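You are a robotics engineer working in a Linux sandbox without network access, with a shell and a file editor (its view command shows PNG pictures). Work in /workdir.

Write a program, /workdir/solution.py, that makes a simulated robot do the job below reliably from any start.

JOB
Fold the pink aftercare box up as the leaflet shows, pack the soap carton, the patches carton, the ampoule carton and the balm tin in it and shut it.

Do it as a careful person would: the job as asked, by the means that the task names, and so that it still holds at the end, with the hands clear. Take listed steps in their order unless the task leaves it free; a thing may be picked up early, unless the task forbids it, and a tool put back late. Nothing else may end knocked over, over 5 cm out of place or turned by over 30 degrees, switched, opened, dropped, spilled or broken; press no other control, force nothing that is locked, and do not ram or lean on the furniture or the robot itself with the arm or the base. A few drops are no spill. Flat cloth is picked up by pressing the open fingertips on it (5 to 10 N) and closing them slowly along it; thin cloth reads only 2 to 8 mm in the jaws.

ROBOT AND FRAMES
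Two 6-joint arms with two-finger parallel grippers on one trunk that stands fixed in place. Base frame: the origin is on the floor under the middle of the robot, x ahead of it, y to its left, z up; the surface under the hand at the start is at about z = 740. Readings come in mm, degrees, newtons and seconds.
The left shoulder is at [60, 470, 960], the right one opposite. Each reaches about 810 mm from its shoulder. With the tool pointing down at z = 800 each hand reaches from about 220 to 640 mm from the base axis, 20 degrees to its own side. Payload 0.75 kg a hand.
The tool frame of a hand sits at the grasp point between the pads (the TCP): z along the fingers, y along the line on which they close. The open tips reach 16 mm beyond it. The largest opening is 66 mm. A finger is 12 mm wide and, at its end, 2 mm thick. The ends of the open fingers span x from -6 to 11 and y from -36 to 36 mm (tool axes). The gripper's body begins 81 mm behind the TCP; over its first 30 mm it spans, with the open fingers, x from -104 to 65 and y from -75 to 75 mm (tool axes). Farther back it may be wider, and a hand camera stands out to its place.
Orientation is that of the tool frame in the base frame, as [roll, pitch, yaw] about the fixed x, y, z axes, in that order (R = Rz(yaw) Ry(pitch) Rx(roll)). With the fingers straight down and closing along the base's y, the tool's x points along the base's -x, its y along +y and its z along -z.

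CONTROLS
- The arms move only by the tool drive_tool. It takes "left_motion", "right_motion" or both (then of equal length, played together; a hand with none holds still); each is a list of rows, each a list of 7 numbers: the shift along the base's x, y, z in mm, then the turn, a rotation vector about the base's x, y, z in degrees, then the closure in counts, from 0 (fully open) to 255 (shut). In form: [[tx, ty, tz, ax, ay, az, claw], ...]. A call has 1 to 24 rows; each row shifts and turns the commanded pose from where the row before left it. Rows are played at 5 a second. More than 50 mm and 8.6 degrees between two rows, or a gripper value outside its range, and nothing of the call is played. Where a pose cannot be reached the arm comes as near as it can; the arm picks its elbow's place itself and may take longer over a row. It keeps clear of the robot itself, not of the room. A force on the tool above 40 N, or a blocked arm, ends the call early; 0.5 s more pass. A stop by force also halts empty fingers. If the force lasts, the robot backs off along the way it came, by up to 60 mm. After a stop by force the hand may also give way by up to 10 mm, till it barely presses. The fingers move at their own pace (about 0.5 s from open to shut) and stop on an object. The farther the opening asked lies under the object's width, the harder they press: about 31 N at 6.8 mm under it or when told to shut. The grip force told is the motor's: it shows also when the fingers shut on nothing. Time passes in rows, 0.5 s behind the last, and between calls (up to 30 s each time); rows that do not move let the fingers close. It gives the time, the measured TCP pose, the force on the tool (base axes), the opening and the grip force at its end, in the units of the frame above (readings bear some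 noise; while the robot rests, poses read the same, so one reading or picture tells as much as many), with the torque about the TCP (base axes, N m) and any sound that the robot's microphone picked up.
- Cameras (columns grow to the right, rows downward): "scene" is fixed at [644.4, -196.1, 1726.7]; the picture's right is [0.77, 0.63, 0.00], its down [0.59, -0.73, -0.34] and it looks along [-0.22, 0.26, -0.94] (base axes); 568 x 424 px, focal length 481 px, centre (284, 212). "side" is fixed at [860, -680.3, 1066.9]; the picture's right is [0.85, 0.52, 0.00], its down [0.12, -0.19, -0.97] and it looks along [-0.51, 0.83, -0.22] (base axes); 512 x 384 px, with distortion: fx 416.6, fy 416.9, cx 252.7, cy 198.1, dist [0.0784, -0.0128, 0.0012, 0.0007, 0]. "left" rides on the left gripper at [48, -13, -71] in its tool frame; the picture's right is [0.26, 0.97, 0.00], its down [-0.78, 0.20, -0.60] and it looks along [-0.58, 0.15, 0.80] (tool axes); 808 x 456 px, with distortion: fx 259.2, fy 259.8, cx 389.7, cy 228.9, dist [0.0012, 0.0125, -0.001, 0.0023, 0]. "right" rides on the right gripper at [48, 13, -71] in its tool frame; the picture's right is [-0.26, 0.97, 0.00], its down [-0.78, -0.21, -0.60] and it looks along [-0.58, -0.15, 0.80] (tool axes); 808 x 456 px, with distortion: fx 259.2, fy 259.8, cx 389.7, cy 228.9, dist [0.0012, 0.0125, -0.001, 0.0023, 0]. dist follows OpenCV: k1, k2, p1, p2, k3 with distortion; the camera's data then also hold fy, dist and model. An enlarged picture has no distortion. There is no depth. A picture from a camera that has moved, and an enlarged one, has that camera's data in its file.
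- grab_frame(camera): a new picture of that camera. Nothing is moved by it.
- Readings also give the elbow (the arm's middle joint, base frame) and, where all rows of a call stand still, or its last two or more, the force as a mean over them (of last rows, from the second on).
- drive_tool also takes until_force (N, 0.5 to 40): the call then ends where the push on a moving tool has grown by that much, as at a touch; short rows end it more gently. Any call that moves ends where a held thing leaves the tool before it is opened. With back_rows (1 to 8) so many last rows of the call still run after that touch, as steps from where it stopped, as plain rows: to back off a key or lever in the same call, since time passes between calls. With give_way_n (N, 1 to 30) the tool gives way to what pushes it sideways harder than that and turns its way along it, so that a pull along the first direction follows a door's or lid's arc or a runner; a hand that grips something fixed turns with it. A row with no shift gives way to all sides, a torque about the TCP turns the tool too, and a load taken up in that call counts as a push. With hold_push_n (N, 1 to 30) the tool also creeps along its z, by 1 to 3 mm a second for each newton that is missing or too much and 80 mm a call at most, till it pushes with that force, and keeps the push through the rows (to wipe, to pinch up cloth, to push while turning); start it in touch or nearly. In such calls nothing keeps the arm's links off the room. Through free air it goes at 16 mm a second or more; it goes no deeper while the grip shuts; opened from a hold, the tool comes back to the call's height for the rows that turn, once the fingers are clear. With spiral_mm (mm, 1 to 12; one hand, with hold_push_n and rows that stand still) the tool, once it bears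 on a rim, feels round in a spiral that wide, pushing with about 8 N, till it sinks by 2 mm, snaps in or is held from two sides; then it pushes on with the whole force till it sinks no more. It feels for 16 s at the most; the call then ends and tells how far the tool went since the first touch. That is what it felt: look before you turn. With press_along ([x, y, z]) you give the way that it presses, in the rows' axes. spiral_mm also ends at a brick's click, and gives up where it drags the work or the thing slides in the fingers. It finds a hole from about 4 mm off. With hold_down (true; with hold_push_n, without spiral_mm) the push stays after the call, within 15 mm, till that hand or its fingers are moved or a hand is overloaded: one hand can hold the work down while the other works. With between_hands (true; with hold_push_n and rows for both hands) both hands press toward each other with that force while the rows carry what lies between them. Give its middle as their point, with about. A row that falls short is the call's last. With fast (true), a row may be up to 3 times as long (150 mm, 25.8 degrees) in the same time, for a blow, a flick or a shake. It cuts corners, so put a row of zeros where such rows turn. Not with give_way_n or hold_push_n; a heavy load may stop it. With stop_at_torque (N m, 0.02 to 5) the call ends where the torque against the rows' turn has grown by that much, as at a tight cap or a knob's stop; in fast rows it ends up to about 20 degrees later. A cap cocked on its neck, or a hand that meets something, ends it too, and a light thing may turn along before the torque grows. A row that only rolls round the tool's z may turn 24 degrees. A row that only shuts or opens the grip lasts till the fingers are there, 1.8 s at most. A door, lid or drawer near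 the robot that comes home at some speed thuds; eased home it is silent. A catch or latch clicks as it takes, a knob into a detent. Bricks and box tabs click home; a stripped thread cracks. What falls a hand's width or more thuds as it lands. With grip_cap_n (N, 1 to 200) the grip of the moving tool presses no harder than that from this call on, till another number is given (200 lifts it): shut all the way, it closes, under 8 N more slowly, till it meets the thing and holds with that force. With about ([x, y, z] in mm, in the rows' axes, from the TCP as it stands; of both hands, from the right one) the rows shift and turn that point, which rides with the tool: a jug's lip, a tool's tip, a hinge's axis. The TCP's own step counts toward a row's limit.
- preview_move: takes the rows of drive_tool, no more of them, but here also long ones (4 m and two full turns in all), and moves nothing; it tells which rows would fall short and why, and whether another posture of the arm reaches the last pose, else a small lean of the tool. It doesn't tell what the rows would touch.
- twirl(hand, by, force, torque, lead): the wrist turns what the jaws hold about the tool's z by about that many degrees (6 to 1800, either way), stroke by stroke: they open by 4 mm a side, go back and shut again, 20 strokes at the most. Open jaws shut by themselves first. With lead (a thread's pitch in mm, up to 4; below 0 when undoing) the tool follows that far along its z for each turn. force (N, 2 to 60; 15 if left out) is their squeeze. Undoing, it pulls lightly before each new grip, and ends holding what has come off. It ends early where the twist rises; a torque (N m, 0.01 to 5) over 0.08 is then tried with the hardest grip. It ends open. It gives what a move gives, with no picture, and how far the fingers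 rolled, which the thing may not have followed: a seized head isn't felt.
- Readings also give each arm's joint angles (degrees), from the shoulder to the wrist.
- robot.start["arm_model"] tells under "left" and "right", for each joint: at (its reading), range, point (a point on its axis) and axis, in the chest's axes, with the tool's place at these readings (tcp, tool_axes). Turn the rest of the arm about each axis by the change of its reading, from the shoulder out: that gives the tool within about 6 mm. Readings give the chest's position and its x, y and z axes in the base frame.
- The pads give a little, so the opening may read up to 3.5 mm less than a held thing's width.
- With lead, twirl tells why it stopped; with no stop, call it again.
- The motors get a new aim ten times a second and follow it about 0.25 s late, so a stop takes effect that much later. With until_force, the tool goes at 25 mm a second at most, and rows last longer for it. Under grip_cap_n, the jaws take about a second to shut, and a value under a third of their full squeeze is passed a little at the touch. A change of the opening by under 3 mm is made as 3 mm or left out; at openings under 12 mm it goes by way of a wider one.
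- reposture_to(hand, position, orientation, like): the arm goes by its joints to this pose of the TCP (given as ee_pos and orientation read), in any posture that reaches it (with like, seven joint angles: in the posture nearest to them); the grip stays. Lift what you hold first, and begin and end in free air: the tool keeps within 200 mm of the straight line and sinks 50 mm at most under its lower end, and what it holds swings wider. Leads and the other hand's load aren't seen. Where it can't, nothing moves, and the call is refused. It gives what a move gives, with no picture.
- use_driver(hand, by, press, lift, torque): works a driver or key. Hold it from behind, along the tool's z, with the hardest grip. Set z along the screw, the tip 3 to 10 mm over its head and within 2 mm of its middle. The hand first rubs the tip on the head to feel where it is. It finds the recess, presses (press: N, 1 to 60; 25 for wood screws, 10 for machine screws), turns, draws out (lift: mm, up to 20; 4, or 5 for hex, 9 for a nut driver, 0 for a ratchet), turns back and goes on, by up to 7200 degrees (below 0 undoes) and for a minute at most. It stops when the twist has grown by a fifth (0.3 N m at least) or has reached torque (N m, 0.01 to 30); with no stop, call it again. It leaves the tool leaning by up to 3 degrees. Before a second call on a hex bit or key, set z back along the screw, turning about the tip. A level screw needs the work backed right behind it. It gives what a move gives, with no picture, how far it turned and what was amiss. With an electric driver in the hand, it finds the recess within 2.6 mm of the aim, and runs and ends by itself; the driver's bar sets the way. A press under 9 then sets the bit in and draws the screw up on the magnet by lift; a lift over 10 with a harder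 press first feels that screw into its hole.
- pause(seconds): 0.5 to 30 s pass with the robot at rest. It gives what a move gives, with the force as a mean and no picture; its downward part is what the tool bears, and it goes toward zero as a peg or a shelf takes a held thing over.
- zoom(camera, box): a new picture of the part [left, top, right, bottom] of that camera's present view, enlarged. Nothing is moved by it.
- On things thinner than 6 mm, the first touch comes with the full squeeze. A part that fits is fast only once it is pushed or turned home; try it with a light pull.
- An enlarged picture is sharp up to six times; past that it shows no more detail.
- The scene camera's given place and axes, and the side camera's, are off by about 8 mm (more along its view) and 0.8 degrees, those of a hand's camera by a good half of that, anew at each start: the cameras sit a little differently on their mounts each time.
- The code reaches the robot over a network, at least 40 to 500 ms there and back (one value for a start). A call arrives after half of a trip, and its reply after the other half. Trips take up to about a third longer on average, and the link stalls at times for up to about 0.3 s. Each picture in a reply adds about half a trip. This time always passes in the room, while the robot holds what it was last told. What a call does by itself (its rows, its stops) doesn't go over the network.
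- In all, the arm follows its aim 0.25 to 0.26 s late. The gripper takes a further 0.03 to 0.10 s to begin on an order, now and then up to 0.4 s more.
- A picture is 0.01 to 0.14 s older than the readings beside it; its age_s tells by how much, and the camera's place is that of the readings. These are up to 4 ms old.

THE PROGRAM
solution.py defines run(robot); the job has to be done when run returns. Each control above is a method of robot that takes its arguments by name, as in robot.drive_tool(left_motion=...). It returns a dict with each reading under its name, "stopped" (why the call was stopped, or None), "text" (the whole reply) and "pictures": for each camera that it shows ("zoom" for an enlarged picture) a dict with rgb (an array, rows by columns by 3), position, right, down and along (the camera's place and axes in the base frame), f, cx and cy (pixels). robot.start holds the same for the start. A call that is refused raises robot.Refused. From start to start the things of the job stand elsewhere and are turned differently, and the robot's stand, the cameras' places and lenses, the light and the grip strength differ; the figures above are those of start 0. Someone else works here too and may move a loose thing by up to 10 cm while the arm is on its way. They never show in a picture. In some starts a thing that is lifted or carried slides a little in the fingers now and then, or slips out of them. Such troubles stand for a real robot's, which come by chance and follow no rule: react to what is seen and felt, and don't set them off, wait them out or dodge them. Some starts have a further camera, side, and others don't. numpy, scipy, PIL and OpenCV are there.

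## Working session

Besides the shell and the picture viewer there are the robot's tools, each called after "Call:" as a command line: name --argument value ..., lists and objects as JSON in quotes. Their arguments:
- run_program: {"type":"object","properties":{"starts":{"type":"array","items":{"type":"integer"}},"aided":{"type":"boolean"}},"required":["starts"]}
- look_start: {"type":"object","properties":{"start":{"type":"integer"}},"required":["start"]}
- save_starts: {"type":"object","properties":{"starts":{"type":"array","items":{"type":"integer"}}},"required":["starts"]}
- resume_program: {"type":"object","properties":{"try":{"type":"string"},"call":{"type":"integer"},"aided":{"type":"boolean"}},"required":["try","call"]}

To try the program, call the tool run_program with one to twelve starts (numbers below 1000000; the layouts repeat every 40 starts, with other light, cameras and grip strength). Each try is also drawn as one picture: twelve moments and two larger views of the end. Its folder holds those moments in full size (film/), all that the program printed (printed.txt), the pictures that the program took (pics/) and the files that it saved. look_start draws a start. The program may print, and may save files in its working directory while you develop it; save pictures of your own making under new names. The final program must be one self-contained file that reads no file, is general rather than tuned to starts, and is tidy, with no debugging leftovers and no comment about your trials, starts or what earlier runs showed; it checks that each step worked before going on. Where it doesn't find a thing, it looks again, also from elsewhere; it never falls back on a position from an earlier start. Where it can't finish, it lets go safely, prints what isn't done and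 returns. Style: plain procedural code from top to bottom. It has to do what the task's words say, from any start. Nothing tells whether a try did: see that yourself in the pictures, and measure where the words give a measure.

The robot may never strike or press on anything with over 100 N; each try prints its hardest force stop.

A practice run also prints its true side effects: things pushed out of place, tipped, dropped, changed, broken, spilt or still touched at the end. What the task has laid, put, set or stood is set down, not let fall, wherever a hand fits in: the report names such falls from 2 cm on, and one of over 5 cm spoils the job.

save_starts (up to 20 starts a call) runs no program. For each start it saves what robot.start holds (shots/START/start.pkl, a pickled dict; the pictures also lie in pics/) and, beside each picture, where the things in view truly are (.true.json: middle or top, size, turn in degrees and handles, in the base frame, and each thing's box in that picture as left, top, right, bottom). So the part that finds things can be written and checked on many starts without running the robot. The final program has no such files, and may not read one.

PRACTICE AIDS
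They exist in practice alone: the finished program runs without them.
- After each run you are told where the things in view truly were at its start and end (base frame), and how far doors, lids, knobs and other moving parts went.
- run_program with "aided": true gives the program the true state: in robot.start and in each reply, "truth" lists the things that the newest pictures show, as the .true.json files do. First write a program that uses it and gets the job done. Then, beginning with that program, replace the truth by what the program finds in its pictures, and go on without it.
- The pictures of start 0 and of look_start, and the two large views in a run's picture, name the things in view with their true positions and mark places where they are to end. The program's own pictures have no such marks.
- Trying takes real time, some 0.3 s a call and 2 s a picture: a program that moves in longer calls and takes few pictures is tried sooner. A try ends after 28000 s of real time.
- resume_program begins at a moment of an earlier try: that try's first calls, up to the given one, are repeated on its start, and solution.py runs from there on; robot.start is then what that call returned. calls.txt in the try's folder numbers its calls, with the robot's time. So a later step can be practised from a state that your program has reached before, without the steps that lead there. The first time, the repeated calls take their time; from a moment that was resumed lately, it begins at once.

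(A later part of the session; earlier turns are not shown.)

```bash
cd /workdir && ls && wc -l src/*.py tools/*.py exp/*.py
```

```text
exp
pics
runs
shots
solution.py
src
start0
tools
   34 src/kin0.py
  316 src/mot0.py
   53 src/vis0.py
   41 tools/dry.py
   12 tools/last.py
    9 tools/mk.py
   28 tools/util.py
   15 exp/e1.py
   12 exp/e2.py
   11 exp/e3.py
   14 exp/e4.py
   12 exp/e5.py
   10 exp/e6.py
  567 total
```

```bash
cd /workdir && cat src/mot0.py
```

```text
class Abort(Exception): pass
SAG=np.radians([0,0.15,0.1,0.6,0.55,0]); FRIC=np.radians([0.24,0.8,0.6,0.2,0.2,0.42])
COMP=np.radians([.72,.22,.27,1.5,.62,5]); W={'log':[]}
def grav(M,q):
    p,R,J,P=fk(M,q,True); A=J[3:].T; tau=np.zeros(6)
    for m,c,l in [(0.8,(P[1]+P[2])/2,2),(0.45,(P[2]+P[3])/2,3),(0.45,P[4]*.7+P[3]*.3,4),(0.15,P[5],5),(0.75,p-R[:,2]*115-R[:,0]*10,6)]:
        tau[:l]+=(A[:l]*np.cross((c-P[:l])/1000,[0,0,-9.81*m])).sum(1)
    return tau
def set_box(x,y,yaw): W['Rb']=axis_rot([0,0,1],np.radians(yaw)); W['tb']=np.array([x,y,740.])
def true_pose(h,r=None):
    a=W[h]; r=r or W['r']; q=ik(a['M'],*read_pose(r,h),read_q(r,h))[0]; return fk(a['M'],q+a['dq'])
def tip_off(w,f): return np.array([2.5,f*w/2,16.])
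def tip_now(h,f=0):
    p,R=true_pose(h); return W['Rb'].T@(p+R@tip_off(W['r'][h+'_gripper_width'],f)-W['tb'])
def pose(tip,z,x,w=0,f=0,F=(0,0,0)):
    R=W['Rb']@tool(z,x); F=W['Rb']@np.array(F,float); o=R@tip_off(w,f); return (W['tb']+W['Rb']@np.array(tip,float)-o,R,w,np.r_[F/1000,np.cross(o/1000,F)])
def play(aims,**kw):
    import re
    n=max(len(v) for v in aims.values()); k=0
    while k<n:
        rows={}; m=0
        for h,v in aims.items():
            p0,R0=W[h]['cmd']; rows[h]=[]
            for i in range(k,min(n,k+24)):
                p,R,c=v[min(i,len(v)-1)]; d=np.r_[p-p0,np.degrees(logr(R@R0.T))]; d/=max(1,np.linalg.norm(d[:3])/49,np.linalg.norm(d[3:])/8.5)
                rows[h].append(list(d)+[c]); p0=p0+d[:3]; R0=rotv(np.radians(d[3:]))@R0
            W[h]['cmd']=(p0,R0)
        r=W['r']=W['robot'].drive_tool(**{h+'_motion':v for h,v in rows.items()},**kw); W['n']+=1
        odd(r)
        if r['stopped']:
            LOG('STOP',W['n'],r['stopped'][:80])
            if 'limit' in r['stopped']: raise Abort('force stop')
            for h in rows: W[h]['cmd']=read_pose(r,h); W[h]['lost']=True
            if 'left the tool' not in r['stopped']: return r['stopped']
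            k+=max(0,int(re.search(r'row (\d+)',r['stopped']).group(1))-1)
        else: k+=24
def rows_for(h,path,speed,turn=35):
    a=W[h]; M=a['M']; rows=[]
    for p,R,w,F in path:
        p0,R0,w0,F0=a['at']; dr=logr(R@R0.T); n=int(max(np.linalg.norm(p-p0)/speed,np.degrees(np.linalg.norm(dr))/turn,abs(w-w0)/min(120,speed*.7),np.linalg.norm(F[:3]-F0[:3])*100)*5+0.999) or 1
        for k in range(1,n+1):
            q,e=ik(M,p0+(p-p0)*k/n,rotv(dr*k/n)@R0,a['q'])
            if e>1: raise Abort('unreachable %s %d %s %s'%(h,e,p.round(),np.degrees(q).round()))
            qf=q+COMP*(fk(M,q,True)[2].T@(F0+(F-F0)*k/n))
            a['dir']=np.clip(a['dir']+np.degrees(qf-a.get('qf',a['q']))/0.15,-1,1); a['q']=q; a['qf']=qf
            pc,Rc=fk(M,qf-a['dq']-SAG*grav(M,q)+FRIC*a['dir'])
            if 'check' in W: W['check'](h,q,w0+(w-w0)*k/n)
            rows.append((pc,Rc,a.get('claw') or int(round(255*min(1,1-(w0+(w-w0)*k/n-a.get('squeeze',0))/66)))))
        a['at']=(p,R,w,F)
    return rows
def go(speed=120,kw={},**paths):
    return play({h:rows_for(h,p if isinstance(p,list) else [p],speed) for h,p in paths.items()},**kw)
def snap(tag,cams=('side',),c=(0,0,25),size=170):
    out={}
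    for cam in cams:
        sd=W['cams'][cam]
        if W.get('dry'): continue
        if cam in('left','right'): z=W['robot'].grab_frame(camera=cam); pic=z['pictures'][cam]
        else:
            d=W['tb']+W['Rb']@np.array(c,float)-sd['position']; D=d@sd['along']; u=sd['f']*(d@sd['right'])/D+sd['cx']; v=sd['f']*(d@sd['down'])/D+sd['cy']; w=size*sd['f']/D
            H,Wd=sd['rgb'].shape[:2]
            z=W['robot'].zoom(camera=cam,box=[max(0,int(u-w)),max(0,int(v-w*.75)),min(Wd,int(u+w)),min(H,int(v+w*.75))])
        W['n']+=1
        for t in z.get('truth',[]):
            if 'now' in t: out[''.join(w[0] for w in t['name'].split()[3:]) if t['name'][-3:]!='lid' else 'lid']=round(t['now'])
            elif t['name']=='pink aftercare box': out['box']=t['centre']+[t['yaw'],t['tilt']]
    r=W['r']; LOG(tag,W['n'],{k:v for k,v in out.items() if v},*[(h[0],tip_now(h,W[h].get('f',0)).round(1).tolist(),r[h+'_wrist_force']) for h in('left','right')])
    return out
def LOG(*a): print(*a,file=open('log.txt','a'))
def mark(tag):
    pickle.dump({k:v for k,v in W.items() if k!='robot'},open(f'st_{tag}.pkl','wb')); LOG('MARK',tag,W['n'])
def begin(robot,dq):
    S=robot.start; W.update(robot=robot,r=S,n=0,cams=S['pictures'])
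    for h,s in (('left',1),('right',-1)):
        M=make_model(S,h); p=np.array([330,250*s,1000.]); R=tool([0,0,-1],[-1,0,0])
        W['r']=robot.reposture_to(hand=h,position=list(p),orientation=[180,0,180]); W['n']+=1
        W[h]=dict(M=M,cmd=(p,R),at=(p,R,66,np.zeros(6)),q=ik(M,p,R,read_q(W['r'],h))[0],dq=np.radians(dq[h]),dir=np.zeros(6))
def resume(robot,blob):
    import base64,zlib
    W.update(pickle.loads(zlib.decompress(base64.b64decode(blob)))); W['robot']=robot
DQ5={'left':[-0.3,0,0.3,0.8,-0.7,-2.7],'right':[0,-0.2,0.7,0.9,-1.3,1.0]}

def box_truth(dry=None):
    if W.get('dry'): return dry and set_box(*dry)
    z=W['robot'].grab_frame(camera='side'); W['n']+=1
    b=[t for t in z['truth'] if t['name']=='pink aftercare box'][0]; set_box(b['centre'][0],b['centre'][1],b['yaw']); LOG('box',b['centre'],b['yaw'])
def drag(h,at,d,z=(0,0,-1),x=(-1,0,0),F=12):
    at=np.array(at,float); u=unit(d)*F*0.4; tb=W['tb']+W['Rb']@[*d,0]
    go(**{h:[pose([*at,75],z,x),pose([*at,15],z,x)]})
    go(30,**{h:[pose([*at,3],z,x),pose([*at,3],z,x,F=(0,0,-F))]}); at=at+d
    go(40,**{h:[pose([*at,3],z,x,F=(u[0],u[1],-F))]})
    go(**{h:[pose([*at,3],z,x),pose([*at,75],z,x)]}); W['tb']=tb; box_truth()

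def toward(h,tip,b):
    u=W['Rb'].T@(W['tb']-[60,470 if h=='left' else -470,740])+tip; u[2]=0; u=unit(u); b=np.radians(b)
    return u*np.sin(b)-[0,0,np.cos(b)],-u
def pin(h,at,b,F=14,zx=None,top=2.5):
    tip=np.array([*at,top+5*np.sin(np.radians(b))]); z,x=zx or toward(h,tip,b); W[h]['f']=0
    go(**{h:[pose(tip+[0,0,80],z,x),pose(tip+[0,0,12],z,x)]}); go(25,**{h:[pose(tip,z,x),pose(tip,z,x,F=(0,0,-F))]}); W[h]['pin']=(pose(tip,z,x),pose(tip+[0,0,90],z,x))
def unpin(h): go(**{h:list(W[h]['pin'])})
def park(h,x=330,y=250,z=1000): go(200,**{h:(np.array([x,y*(1 if h=='left' else -1),z],float),tool([0,0,-1],[-1,0,0]),W[h]['at'][2],np.zeros(6))})
def run(robot):
    try: main(robot)
    except Abort as e: print(e); LOG(e)
def shift2(x,y,yaw,N=11):
    at={'right':np.array([20,-10,5.]),'left':np.array([0,190,2.5])}; zx={'right':toward('right',at['right'],28),'left':toward('left',at['left'],0)}
    def P(h,up=0,F=(0,0,0)): return pose(at[h]+[0,0,up],*zx[h],F=F)
    go(left=P('left',80)); go(**{h:[P(h,80),P(h,12)] for h in at}); go(25,**{h:[P(h),P(h,0,(0,0,-N))] for h in at})
    R0,t0=W['Rb'],W['tb']; y0=np.degrees(np.arctan2(R0[1,0],R0[0,0])); paths={h:[] for h in at}; n=int(max(abs(yaw-y0)/3,np.hypot(x-t0[0],y-t0[1])/8))+2
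    set_box(x,y,yaw); d={h:W['Rb'].T@(W['tb']-t0)+at[h]-W['Rb'].T@R0@at[h] for h in at}; a=np.radians(yaw-y0)+1e-6
    F={h:0.4*N*d[h]/np.hypot(np.linalg.norm(d[h]),a*100)+s*0.4*N*a*100/np.hypot(np.linalg.norm(d[h]),a*100)*np.array([0.9,0,0])+[0,0,-N] for h,s in(('right',1),('left',-1))}
    for k in [0,0,0]+list(np.linspace(0,1,n)):
        set_box(t0[0]+(x-t0[0])*k,t0[1]+(y-t0[1])*k,y0+(yaw-y0)*k)
        for h in at: paths[h].append(P(h,0,F[h]))
    go(100,**paths); go(**{h:[P(h),P(h,80)] for h in at}); box_truth()
def pincher(h,hinge,d,xs,lean=0):
    """pose maker: inner tip a inside the hinge, hand tilted by t (outer finger rises)"""
    d=np.array([*d,0.]); x=np.cross([0,0,1],d)*xs; R0=tool([0,0,-1],x); f=-int(np.sign(R0[:,1]@d)); W[h]['f']=f; R0=R0@axis_rot([0,1,0],np.radians(lean))
    def P(t,w,N=0,a=7,up=0):
        R=axis_rot(np.cross(d,[0,0,1]),np.radians(t))@R0; return pose(np.array([*hinge,2.5+up])-a*d,R[:,2],R[:,0],w,f,(0,0,-N))
    return P,f
def wait(s):
    r=W['robot'].pause(seconds=s); W['n']+=1; odd(r)
def width_for(th,t,a,L=49.7):
    th,t=np.radians([th,t]); e=np.array([L*np.cos(th)+1.2*np.sin(th)+a,L*np.sin(th)-1.2*np.cos(th)-1.3])
    w=e@[np.cos(t),np.sin(t)]-0.105*(e@[-np.sin(t),np.cos(t)])
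    if e@[-np.sin(t),np.cos(t)]>0: w=max(w,(a*np.sin(th)+1.2+1.3*np.cos(th))/np.sin(th-t))
    return w
def G(h): LOG('   grip',W['r'][h+'_gripper_width'],W['r'][h+'_grip_force'])
def vtouch(h,P,f,a=7,w=64):
    g=lambda v,p,**k: go(v,k,**{h:p})
    g(120,[P(3,w,0,a,20),P(3,w,0,a,8)]); g(20,[P(3,w,0,a),P(3,w,12,a)]); zi=tip_now(h,f)[2]; e1=tip_now(h,-f)[2]-zi-w*np.sin(np.radians(3))
    g(20,[P(-2.3,w,12,a),P(-7,w,12,a,5.3)]); zo=tip_now(h,-f)[2]; e2=zo-tip_now(h,f)[2]+w*np.sin(np.radians(7))
    t=np.degrees((zo-zi-(e1+e2)/2)/w)-0.5; LOG('V',round(zi,1),round(zo,1),round(e1,1),round(e2,1),round(t,1)); return t
def catch(h,P,f,L,a=7,top=48,hold=4,N=20):
    A=W[h]; g=lambda v,p,**k: go(v,k,**{h:p}); w=min(65,L+a+6); travel(h,P(3,w,0,a,90))
    t=vtouch(h,P,f,a,w)+0.4
    g(20,[P(t,w,N,a)]); A['claw']=255
    g(100,[P(t,L+a,N,a)]*3+[P(t+3.5*k/6,L+a,N,a) for k in range(1,7)],grip_cap_n=8); G(h)
    g(100,[P(top,L+a-3,N,a)]); wait(hold); G(h); A['claw']=0; LOG('s1',truth())
    g(40,[P(top,66,10,a),P(top,66,0,a,8),P(5,66,0,a,8)]); resync(h); tr=truth(); LOG('rel',tr,W['tb'][:2]); return tr
def stroke(h,P,f,L,a,th0,goal,hold=5,cap=11,N=20,top=44,t0=2):
    A=W[h]; g=lambda v,p,**k: go(v,k,**{h:p}); wd=lambda: W['r'][h+'_gripper_width'] if not W.get('dry') else A['at'][2]
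    g(60,[P(t0+2,66,0,a,8)]); g(25,[P(t0+2,66,0,a),P(t0,66,N,a)])
    w0=min(65,width_for(th0,t0,a,L)); ar=a
    if W.get('dbg'): snap('down',('side',h),W['dbg'],80)
    if th0<50: A['squeeze']=8; g(35,[P(t0,w0,N,a)]*4,grip_cap_n=8); G(h); ar=a+(wd()-w0 if wd()>w0-5.5 and th0<40 else 0)
    if th0>=40: th0+=8
    hh=L*np.sin(np.radians(th0-t0))-ar*np.sin(np.radians(t0)); path=[]; top=min(top,np.degrees(np.arcsin(min(1,0.65*L/ar)))); r=ar*np.sin(np.radians(top))
    for th in np.linspace(th0,goal,int((goal-th0)/9)+2):
        x=np.radians(th); t=max([t0]+[t for t in np.arange(t0,top,0.5) if L*np.sin(x-np.radians(t))-ar*np.sin(np.radians(t))>=max(min(hh,22),hh-0.6*(th-th0)) or th-t>90])
        if th>90+top: t=min(t,1+np.degrees(np.arctan2(r*np.sin(x)-1.2*np.cos(x)-1.3,ar+r*np.cos(x)+1.2*np.sin(x))))
        path.append((th,t,width_for(th,t,ar,L)))
    done=path[:1]; out=[]
    while len(done)<len(path):
        k=len(done); part=[p for p in path[k:] if p[2]>path[k-1][2]-9] or path[k:k+1]; done+=part
        A['squeeze']=5 if part[0][0]-part[0][1]<52 else 1
        g(60,[P(t,w,N,a) for th,t,w in part],grip_cap_n=8 if part[0][0]<105 else cap); th,t,w=part[-1]; out.append((round(th),round(t),round(w),wd(),W['r'][h+'_grip_force'],round(W['r'][h+'_wrist_force'][2])))
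        if W.get('dbg'): snap(str(out[-1]),('side',h),W['dbg'],80)
        if wd()>w+4: g(60,[P(t,wd(),N,a)]); break
    LOG(round(ar,1),out); wait(hold); LOG('s',truth(),W['tb'][:2]); A['squeeze']=0
    g(40,[P(t,66,10,a),P(t,66,0,a,8),P(5,66,0,a,8)]); resync(h); tr=truth(); LOG('rel',tr,W['tb'][:2]); return tr
def flat_fold(h,name,hinge,d,xs,L,goal,a=7,ln=0,N=21):
    P,f=pincher(h,hinge,d,xs,ln); W[h]['C']=(*hinge,25); th=catch(h,P,f,L,a,N=N).get(name,28)
    for i in range(3):
        a=min(L*0.72 if goal<145 else L+4,58-L*np.cos(np.radians(th))); top=min(goal,75+a*2*49.7/L)
        th=stroke(h,P,f,L,a,th,top,N=N).get(name,0.6*(top-3))
        if top==goal and th>0.6*goal-8: break
    go(**{h:P(5,66,0,a,90)})
def truth(box=(150,110,420,280)):
    if W.get('dry'): return {}
    z=W['robot'].zoom(camera='side',box=list(box)); W['n']+=1; out={}
    for t in z['truth']:
        if 'now' in t and not any(t['name'].endswith(k) for k in W.get('skip',())): out[''.join(w[0] for w in t['name'].split()[3:]) if t['name'][-5:]!='x lid' else 'lid']=round(t['now'])
        elif t['name']=='pink aftercare box': set_box(t['centre'][0],t['centre'][1],t['yaw'])
    return {k:v for k,v in out.items() if v}
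def recentre(h,x,y,at=(0,20),tol=6):
    for i in range(3):
        t=W['Rb'].T@(np.array([x,y,740])-W['tb'])
        if np.linalg.norm(t)<tol: break
        z,xx=toward(h,np.array([*at,0.]),0); W[h]['at']=W[h]['at']; drag(h,at,t[:2],z,xx)
def resync(h,force=False):
    a=W[h]
    if a.pop('lost',False) or force:
        p,R=a['cmd']; W['r']=W['robot'].reposture_to(hand=h,position=list(p),orientation=list(Rot.from_matrix(R).as_euler('xyz',degrees=True)),like=W['r'][h+'_joint angles']); W['n']+=1
def lean(bx,by):
    return unit([np.tan(np.radians(bx)),np.tan(np.radians(by)),-1])
def ear(h,sx,sy,bx=(4,-14),by=(8,20),goal=130,z=14,r=45,w=30):
    x=(0,-1,0); f=sx*int(np.sign(tool([0,0,-1],x)[0,1])); W[h]['f']=f
    def P(e,F=0,up=0):
        k=np.clip((e-60)/70,0,1); k2=np.clip(e/70,0,1); zz=lean(-sx*(bx[0]+(bx[1]-bx[0])*k),-sy*(by[0]+(by[1]-by[0])*k2)); c,s=np.cos(np.radians(e)),np.sin(np.radians(e))
        u=np.array([-sx*s,sy*c,0]); n=np.array([sx*c,sy*s,0])
        pts=np.array([[i*(5+.32*d),f*(0.1*d,2+.47*d)[j],-d] for d in (0,30) for i in (-1,1) for j in (0,1)])@tool(zz,x).T
        return pose(np.array([sx*88.5,sy*63.3,z+up])+r*u+(1.2-(pts@n).min())*n,zz,x,w,f,-F*n)
    C=(sx*60,sy*60,25)
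    go(**{h:[P(-18,0,70),P(-18)]}); go(40,**{h:[P(0),P(20,1),P(40,1.5),P(60,1.5)]}); LOG('e60',truth()); go(40,**{h:[P(75,2),P(90,2)]}); LOG('e90',truth())
    go(40,**{h:[P(e,2) for e in np.linspace(90,goal,4)[1:]]}); wait(5); LOG('egoal',truth())
    go(60,**{h:[P(e) for e in (110,90,70,55)]+[P(55,0,70)]}); resync(h); LOG('rel',truth(),W['tb'][:2])
def settle(x,y,yaw,tol=7):
    for i in range(4):
        y0=np.degrees(np.arctan2(W['Rb'][1,0],W['Rb'][0,0]))
        if abs(y0-yaw)<3 and np.hypot(*(W['tb'][:2]-[x,y]))<tol: break
        shift2(x,y,yaw)
    park('right')
def front_geo(phi,T,r):
    d=lambda a: np.array([-np.cos(np.radians(a)),np.sin(np.radians(a))])
    return np.array([-66.5,1.2])+51.2*d(phi)+6.8*d((phi+T)/2)+r*d(T)+1.2*d(T-90)
def front_up(h='right',x0=8,T0=18):
    x=(-1,0,0); f=-int(np.sign(tool([0,0,-1],x)[1,1])); W[h]['f']=f; C=(0,-70,35)
    def P(phi,T,b=16,F=0,w=30,d=(0,0)):
        t=np.radians(b+6); up=np.array([-np.sin(t),np.cos(t)]); k=np.clip((T-(b+60))/30,0,1)
        p=(front_geo(phi,T,48.5)-11*up)*(1-k)+k*front_geo(phi,T,38)+d
        return pose([x0,*p],lean(0,b),x,w,f,F*np.array([0,np.sin(np.radians(T)),np.cos(np.radians(T))]))
    go(**{h:[P(0,T0,d=(-10,70)),P(0,T0,d=(-10,10))]}); go(30,**{h:[P(0,T0,d=(-10,0)),P(0,T0,d=(1,0))]}); LOG('touch',truth())
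    go(40,**{h:[P(T*0.45-8*(1-T/90),T,F=1.5) for T in (30,45,60,75,90)]}); LOG('T90',truth())
    go(40,**{h:[P(min(88,T*0.45),T,F=2.5) for T in (110,130,150,170)]}); wait(5); LOG('T170',truth())
    go(60,**{h:[P(min(88,T*0.45),T) for T in (150,130,110)]+[P(50,110,d=(-15,40))]}); resync(h); tr=truth(); LOG('rel',tr,W['tb'][:2]); return tr
def front_roll(phi0,T0,h='right',x0=8):
    x=(-1,0,0); f=int(np.sign(tool([0,0,-1],x)[1,1])); W[h]['f']=f; C=(0,-70,35)
    def P(phi,T,b=10,F=0,w=66,d=(0,0),r=36,down=0):
        p=front_geo(phi,T,r)+d; return pose([x0,*p],lean(0,b),x,w,f,F*np.array([0,np.sin(np.radians(T)),np.cos(np.radians(T))])-[0,0,down])
    def L(tag): LOG(tag,truth(),tip_now(h,f).round(1),W['r'][h+'_wrist_force'],W['r'][h+'_gripper_width'],W['r'][h+'_grip_force'])
    go(**{h:[P(phi0,T0,16,d=(-15,40)),P(phi0,T0,16,d=(-12,4))]})
    go(40,**{h:[P(np.interp(T,(T0,195),(phi0,84)),T,np.interp(T,(130,200),(16,8)),F=3) for T in np.linspace(T0+10,195,6)]}); L('T195'); wait(2); L('T195')
    wf=lambda T,r=36: front_geo(90,T,r)[0]+68
    go(30,**{h:[P(86,210,6,4,wf(210)+6)]}); L('held'); mark('held')
    for T in (225,240,255):
        go(30,dict(grip_cap_n=10),**{h:[P(90,T,2,2,wf(T)+4,down=10)]}); L(T)
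    snap('',('side',),C,110); mark('deep'); W[h]['claw']=255
    for cap in (10,20,30):
        go(20,dict(grip_cap_n=cap),**{h:[P(90,270,2,0,9,down=8)]*8}); L('pinch')
    snap('',('side',h),C,110); wait(4); W[h]['claw']=0
    go(30,**{h:[P(90,270,2,0,40,(15,0)),P(90,270,8,0,40,(15,70))]}); resync(h); LOG('rel',truth(),W['tb'][:2]); snap('',('side',h),C,130)

def odd(r):
    o=[l[:110] for l in r.get('text','').split('\n') if l and not l.startswith(('clock','left_','right_','chest','right joints','left joints','truth'))]
    if o and not W.get('dry'): LOG('  TEXT',W['n'],o[:2])
def hold_front(down=12,x0=8):
    h='right'; x=(-1,0,0); W[h]['f']=0
    P=lambda z,d=0,w=30: pose([x0,-63,z],lean(0,2),x,w,0,(0,0,-d))
    go(**{h:[P(80)]}); go(60,**{h:[P(22)]}); W[h]['claw']=255
    go(30,dict(grip_cap_n=25),**{h:[P(22,0,9)]*7}); go(30,**{h:[P(22,down,9)]}); G(h); W[h]['hold']=(P(22,0,9),P(22),P(85))
def let_front():
    a,b,c=W['right']['hold']; go(30,right=a); W['right']['claw']=0; go(60,right=[b]*5+[c]); resync('right')
def carry(x,y,yaw,down=12,x0=8):
    P=lambda z,d=0,w=30: pose([x0,-63,z],lean(0,2),(-1,0,0),w,0,(0,0,-d))
    go(30,right=P(22,0,9)); set_box(x,y,yaw); go(40,right=[P(22,0,9),P(22,down,9)]); W['right']['hold']=(P(22,0,9),P(22),P(85)); truth(); LOG('carried',W['tb'],np.degrees(logr(W['Rb'])[2]))
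def posture(h,p,R):
    M=W[h]['M']; best=None
    for q3 in (0,-1.2,1.2):
        for q5 in (-2,0,2):
            q,e=ik(M,p,R,[0.7,0.5,1.6,q3,1.0,q5]); c=e*100+abs(q[3])+abs(q[5])*.3+(q[4]<0)*5
            if best is None or c<best[0]: best=(c,q)
    return best[1]
def travel(h,target):
    a=W[h]; q0=a['q']; q1=posture(h,*target[:2]); n=int(np.abs(q1-q0).max()/0.1)+2
    go(200,**{h:[(*fk(a['M'],q0+(q1-q0)*k/n),target[2],np.zeros(6)) for k in range(1,n+1)]})
def dirv(a): return np.array([0,np.cos(np.radians(a)),np.sin(np.radians(a))])
def lid_geo(b,T,r,out=0): return np.array([0,66.5,1.2])+51*dirv(b)+r*dirv(T)+out*dirv(T-90)
def back_up(lf,h='left',top=62):
    W[h]['f']=0
    def P(T,w,out=0):
        F=T*0.87+lf; return pose(lid_geo(0.58*T,T,123.2)+(24+out)*dirv(F),-dirv(F-T*0.1),(-1,0,0),w)
    travel(h,P(0,30,70)); go(60,**{h:P(0,30)}); W[h]['claw']=255; go(30,dict(grip_cap_n=15),**{h:[P(0,3)]*4}); G(h)
    go(60,**{h:[P(T,3) for T in np.linspace(0,top,8)]}); wait(4); LOG('up',truth(),W['tb'][:2])
    go(60,**{h:[P(T,3) for T in np.linspace(top,35,4)]}); W[h]['claw']=0; go(60,**{h:[P(35,30)]*5+[P(35,30,60)]}); resync(h); tr=truth(); LOG('rel',tr,W['tb'][:2]); return tr
def lid_pose(b,T,F=0,d=(0,0,0)):
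    ln=np.clip(113-T,22,58); z=lean(0,-ln); r=np.interp(T,(100,150),(85,100)); nrm=np.array([0,np.cos(np.radians(ln)),-np.sin(np.radians(ln))])
    return pose(lid_geo(b,T,r,1.2+max(0,(123-r)*np.tan(np.radians(108-ln-T)))*(T<100))+5*nrm*np.sign(nrm@dirv(T-90))+d,z,(0,-1,0),0,0,F*dirv(T+90))
def lid_push(b0,T0,Ts,B,h='left'):
    P=lid_pose; W[h]['f']=0; back=45*dirv(max(T0,35)-15)
    go(**{h:[(W[h]['at'][0]+[0,0,50],*W[h]['at'][1:])]}); travel(h,P(b0,T0,d=back+(0,15,110))); go(**{h:[P(b0,T0,d=back+(0,15,-5)),P(b0,T0,d=8*dirv(T0-90))]})
    for part in Ts:
        go(50,**{h:[P(B(T),T,1.5) for T in part]}); wait(1); tr=truth2(); LOG(part[-1],tr,W['tb'][:2],tip_now(h).round(1),W['r'][h+'_wrist_force'])
        if part[-1] in (108,140,160,180): snap('',('side',),(0,0,60),170)
        if abs(tr.get('bw',0)+tr.get('lid',0)-part[-1])>25 and not W.get('dry'): raise Abort('lost lid')
def back_push(b0,T0,h='left'):
    B=lambda T: np.interp(T,(T0,108),(b0,64)); lid_push(b0,T0,((T0,50,60,70),(80,90,100,108)),B); wait(4)
    go(60,**{h:[lid_pose(B(T),T) for T in (95,80,65,55)]+[lid_pose(B(55),55,d=(0,55,20)),lid_pose(B(55),55,d=(0,55,120))]}); tr=truth2(); LOG('rel',tr); return tr
def shut(b0,T0,h='left'):
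    S=lambda y,z: pose([0,y,z],lean(0,24),(0,-1,0),50); P=lid_pose
    travel('right',S(-95,100)); go(right=[S(-90,22)]); go(30,right=S(-73,22))
    B=lambda T: np.interp(T,(T0,110,160,180),(b0,62,77,90))
    lid_push(b0,T0,((T0,70,80,90,100,110),(120,130,140)),B)
    go(right=[S(-100,22),S(-150,100)])
    for part in ((150,160),(165,170),(175,180)):
        go(50,**{h:[P(B(T),T,1.5) for T in part]}); wait(1); LOG(part[-1],truth2(),W['tb'][:2],tip_now(h).round(1),W['r'][h+'_wrist_force']); snap('',('side',),(0,0,60),170)
    mark('down')
    for F in (8,16,24): go(30,**{h:[P(92,180,F)]}); wait(3); LOG(F,truth2(),tip_now(h).round(1),W['r'][h+'_wrist_force'])
    go(30,**{h:[P(90,180),P(90,180,d=(0,0,30))]}); go(**{h:P(90,180,d=(0,0,130))}); wait(5); LOG('rel',truth2()); snap('',('side',),(0,0,50),150)
def truth2():
    if W.get('dry'): return {}
    a=truth(); z=W['robot'].zoom(camera='scene',box=[130,60,440,330]); W['n']+=1
    for t in z['truth']:
        if t['name'].endswith('back wall'): W['bw']=round(t['now'])
        if t['name'].endswith('box lid'): a['lid']=round(t['now'])
        if t['name'].endswith(('carton','tin')): W.setdefault('items',{})[t['name'].split()[0]]=t['centre']+[t['yaw']]
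    if not any(t['name'].endswith('back wall') for t in z['truth']) and 'bw' not in a:
        l=[t for t in z['truth'] if t['name'].endswith('box lid')]
        if l: T=np.degrees(np.arcsin(np.clip((l[0]['centre'][2]-741.2)/np.abs(51+61.6*np.exp(1j*np.radians(a['lid']))),-1,1))); c=W['Rb'].T@(l[0]['centre']-W['tb']); W['bw']=round(np.degrees(np.arctan2(c[2]-1.2,c[1]-66.5)-np.angle(51+61.6*np.exp(1j*np.radians(a['lid'])))))
    a.setdefault('bw',W.get('bw',0)); return a
def base_pose(tip,z,x,w=0,F=(0,0,0)):
    Rb,tb=W['Rb'],W['tb']; set_box(0,0,0); p=pose(tip,z,x,w,0,F); W['Rb'],W['tb']=Rb,tb; return p
def fetch(name,pts,H,N=5):
    x,y,z,yaw=W['items'][name]; R=axis_rot([0,0,1],np.radians(yaw)); p0=np.array([x,y,8+H]); u=unit([x-60,y+470,0]); b=np.radians(27); zz=u*np.sin(b)-[0,0,np.cos(b)]
    P=lambda d,up=0,F=0: base_pose(p0+R@[*d,0]+[0,0,up+2.3],zz,-R[:,1],30,(0,0,-F))
    travel('right',P((0,0),70)); go(right=P((0,0),10)); go(20,right=[P((0,0)),P((0,0),0,N)]); LOG('press',W['r']['right_wrist_force'])
    for d in pts: go(50,right=P(d,0,N)); LOG(W['r']['right_wrist_force'])
    go(40,right=[P(pts[-1]),P(pts[-1],15)]); go(right=P(pts[-1],80)); truth2(); LOG(W['items'])
def pack(name,wd,at,turn=0,op=4):
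    x,y,z,yaw=W['items'][name]; h='right'; yb=np.degrees(logr(W['Rb'])[2]); yaw=yb if name=='balm' else yaw; R=axis_rot([0,0,1],np.radians(yaw-turn))
    P=lambda up,w: base_pose([x,y,8+8+up],[0,0,-1],-R[:,0],w)
    travel(h,P(70,wd+14)); go(80,right=P(0,wd+14)); W[h]['claw']=255; go(60,dict(grip_cap_n=10),right=[P(0,wd)]*6); G(h)
    xx=axis_rot([0,0,1],np.radians(-turn))@[-1,0,0]; Q=lambda up,w,F=0: pose([*at,2.5+8+up],[0,0,-1],xx,w,0,(0,0,-F))
    go(right=[P(62,wd),Q(66,wd)]); go(60,right=Q(8,wd)); go(20,right=Q(0,wd,2)); W[h]['claw']=0; go(40,right=[Q(0,wd+op)]*5); G(h); go(60,right=Q(80,wd+op)); resync(h)
    truth2(); it=W['items'][name]; LOG(name,(W['Rb'].T@(it[:3]-W['tb'])).round(),it[3],W['tb'])
```

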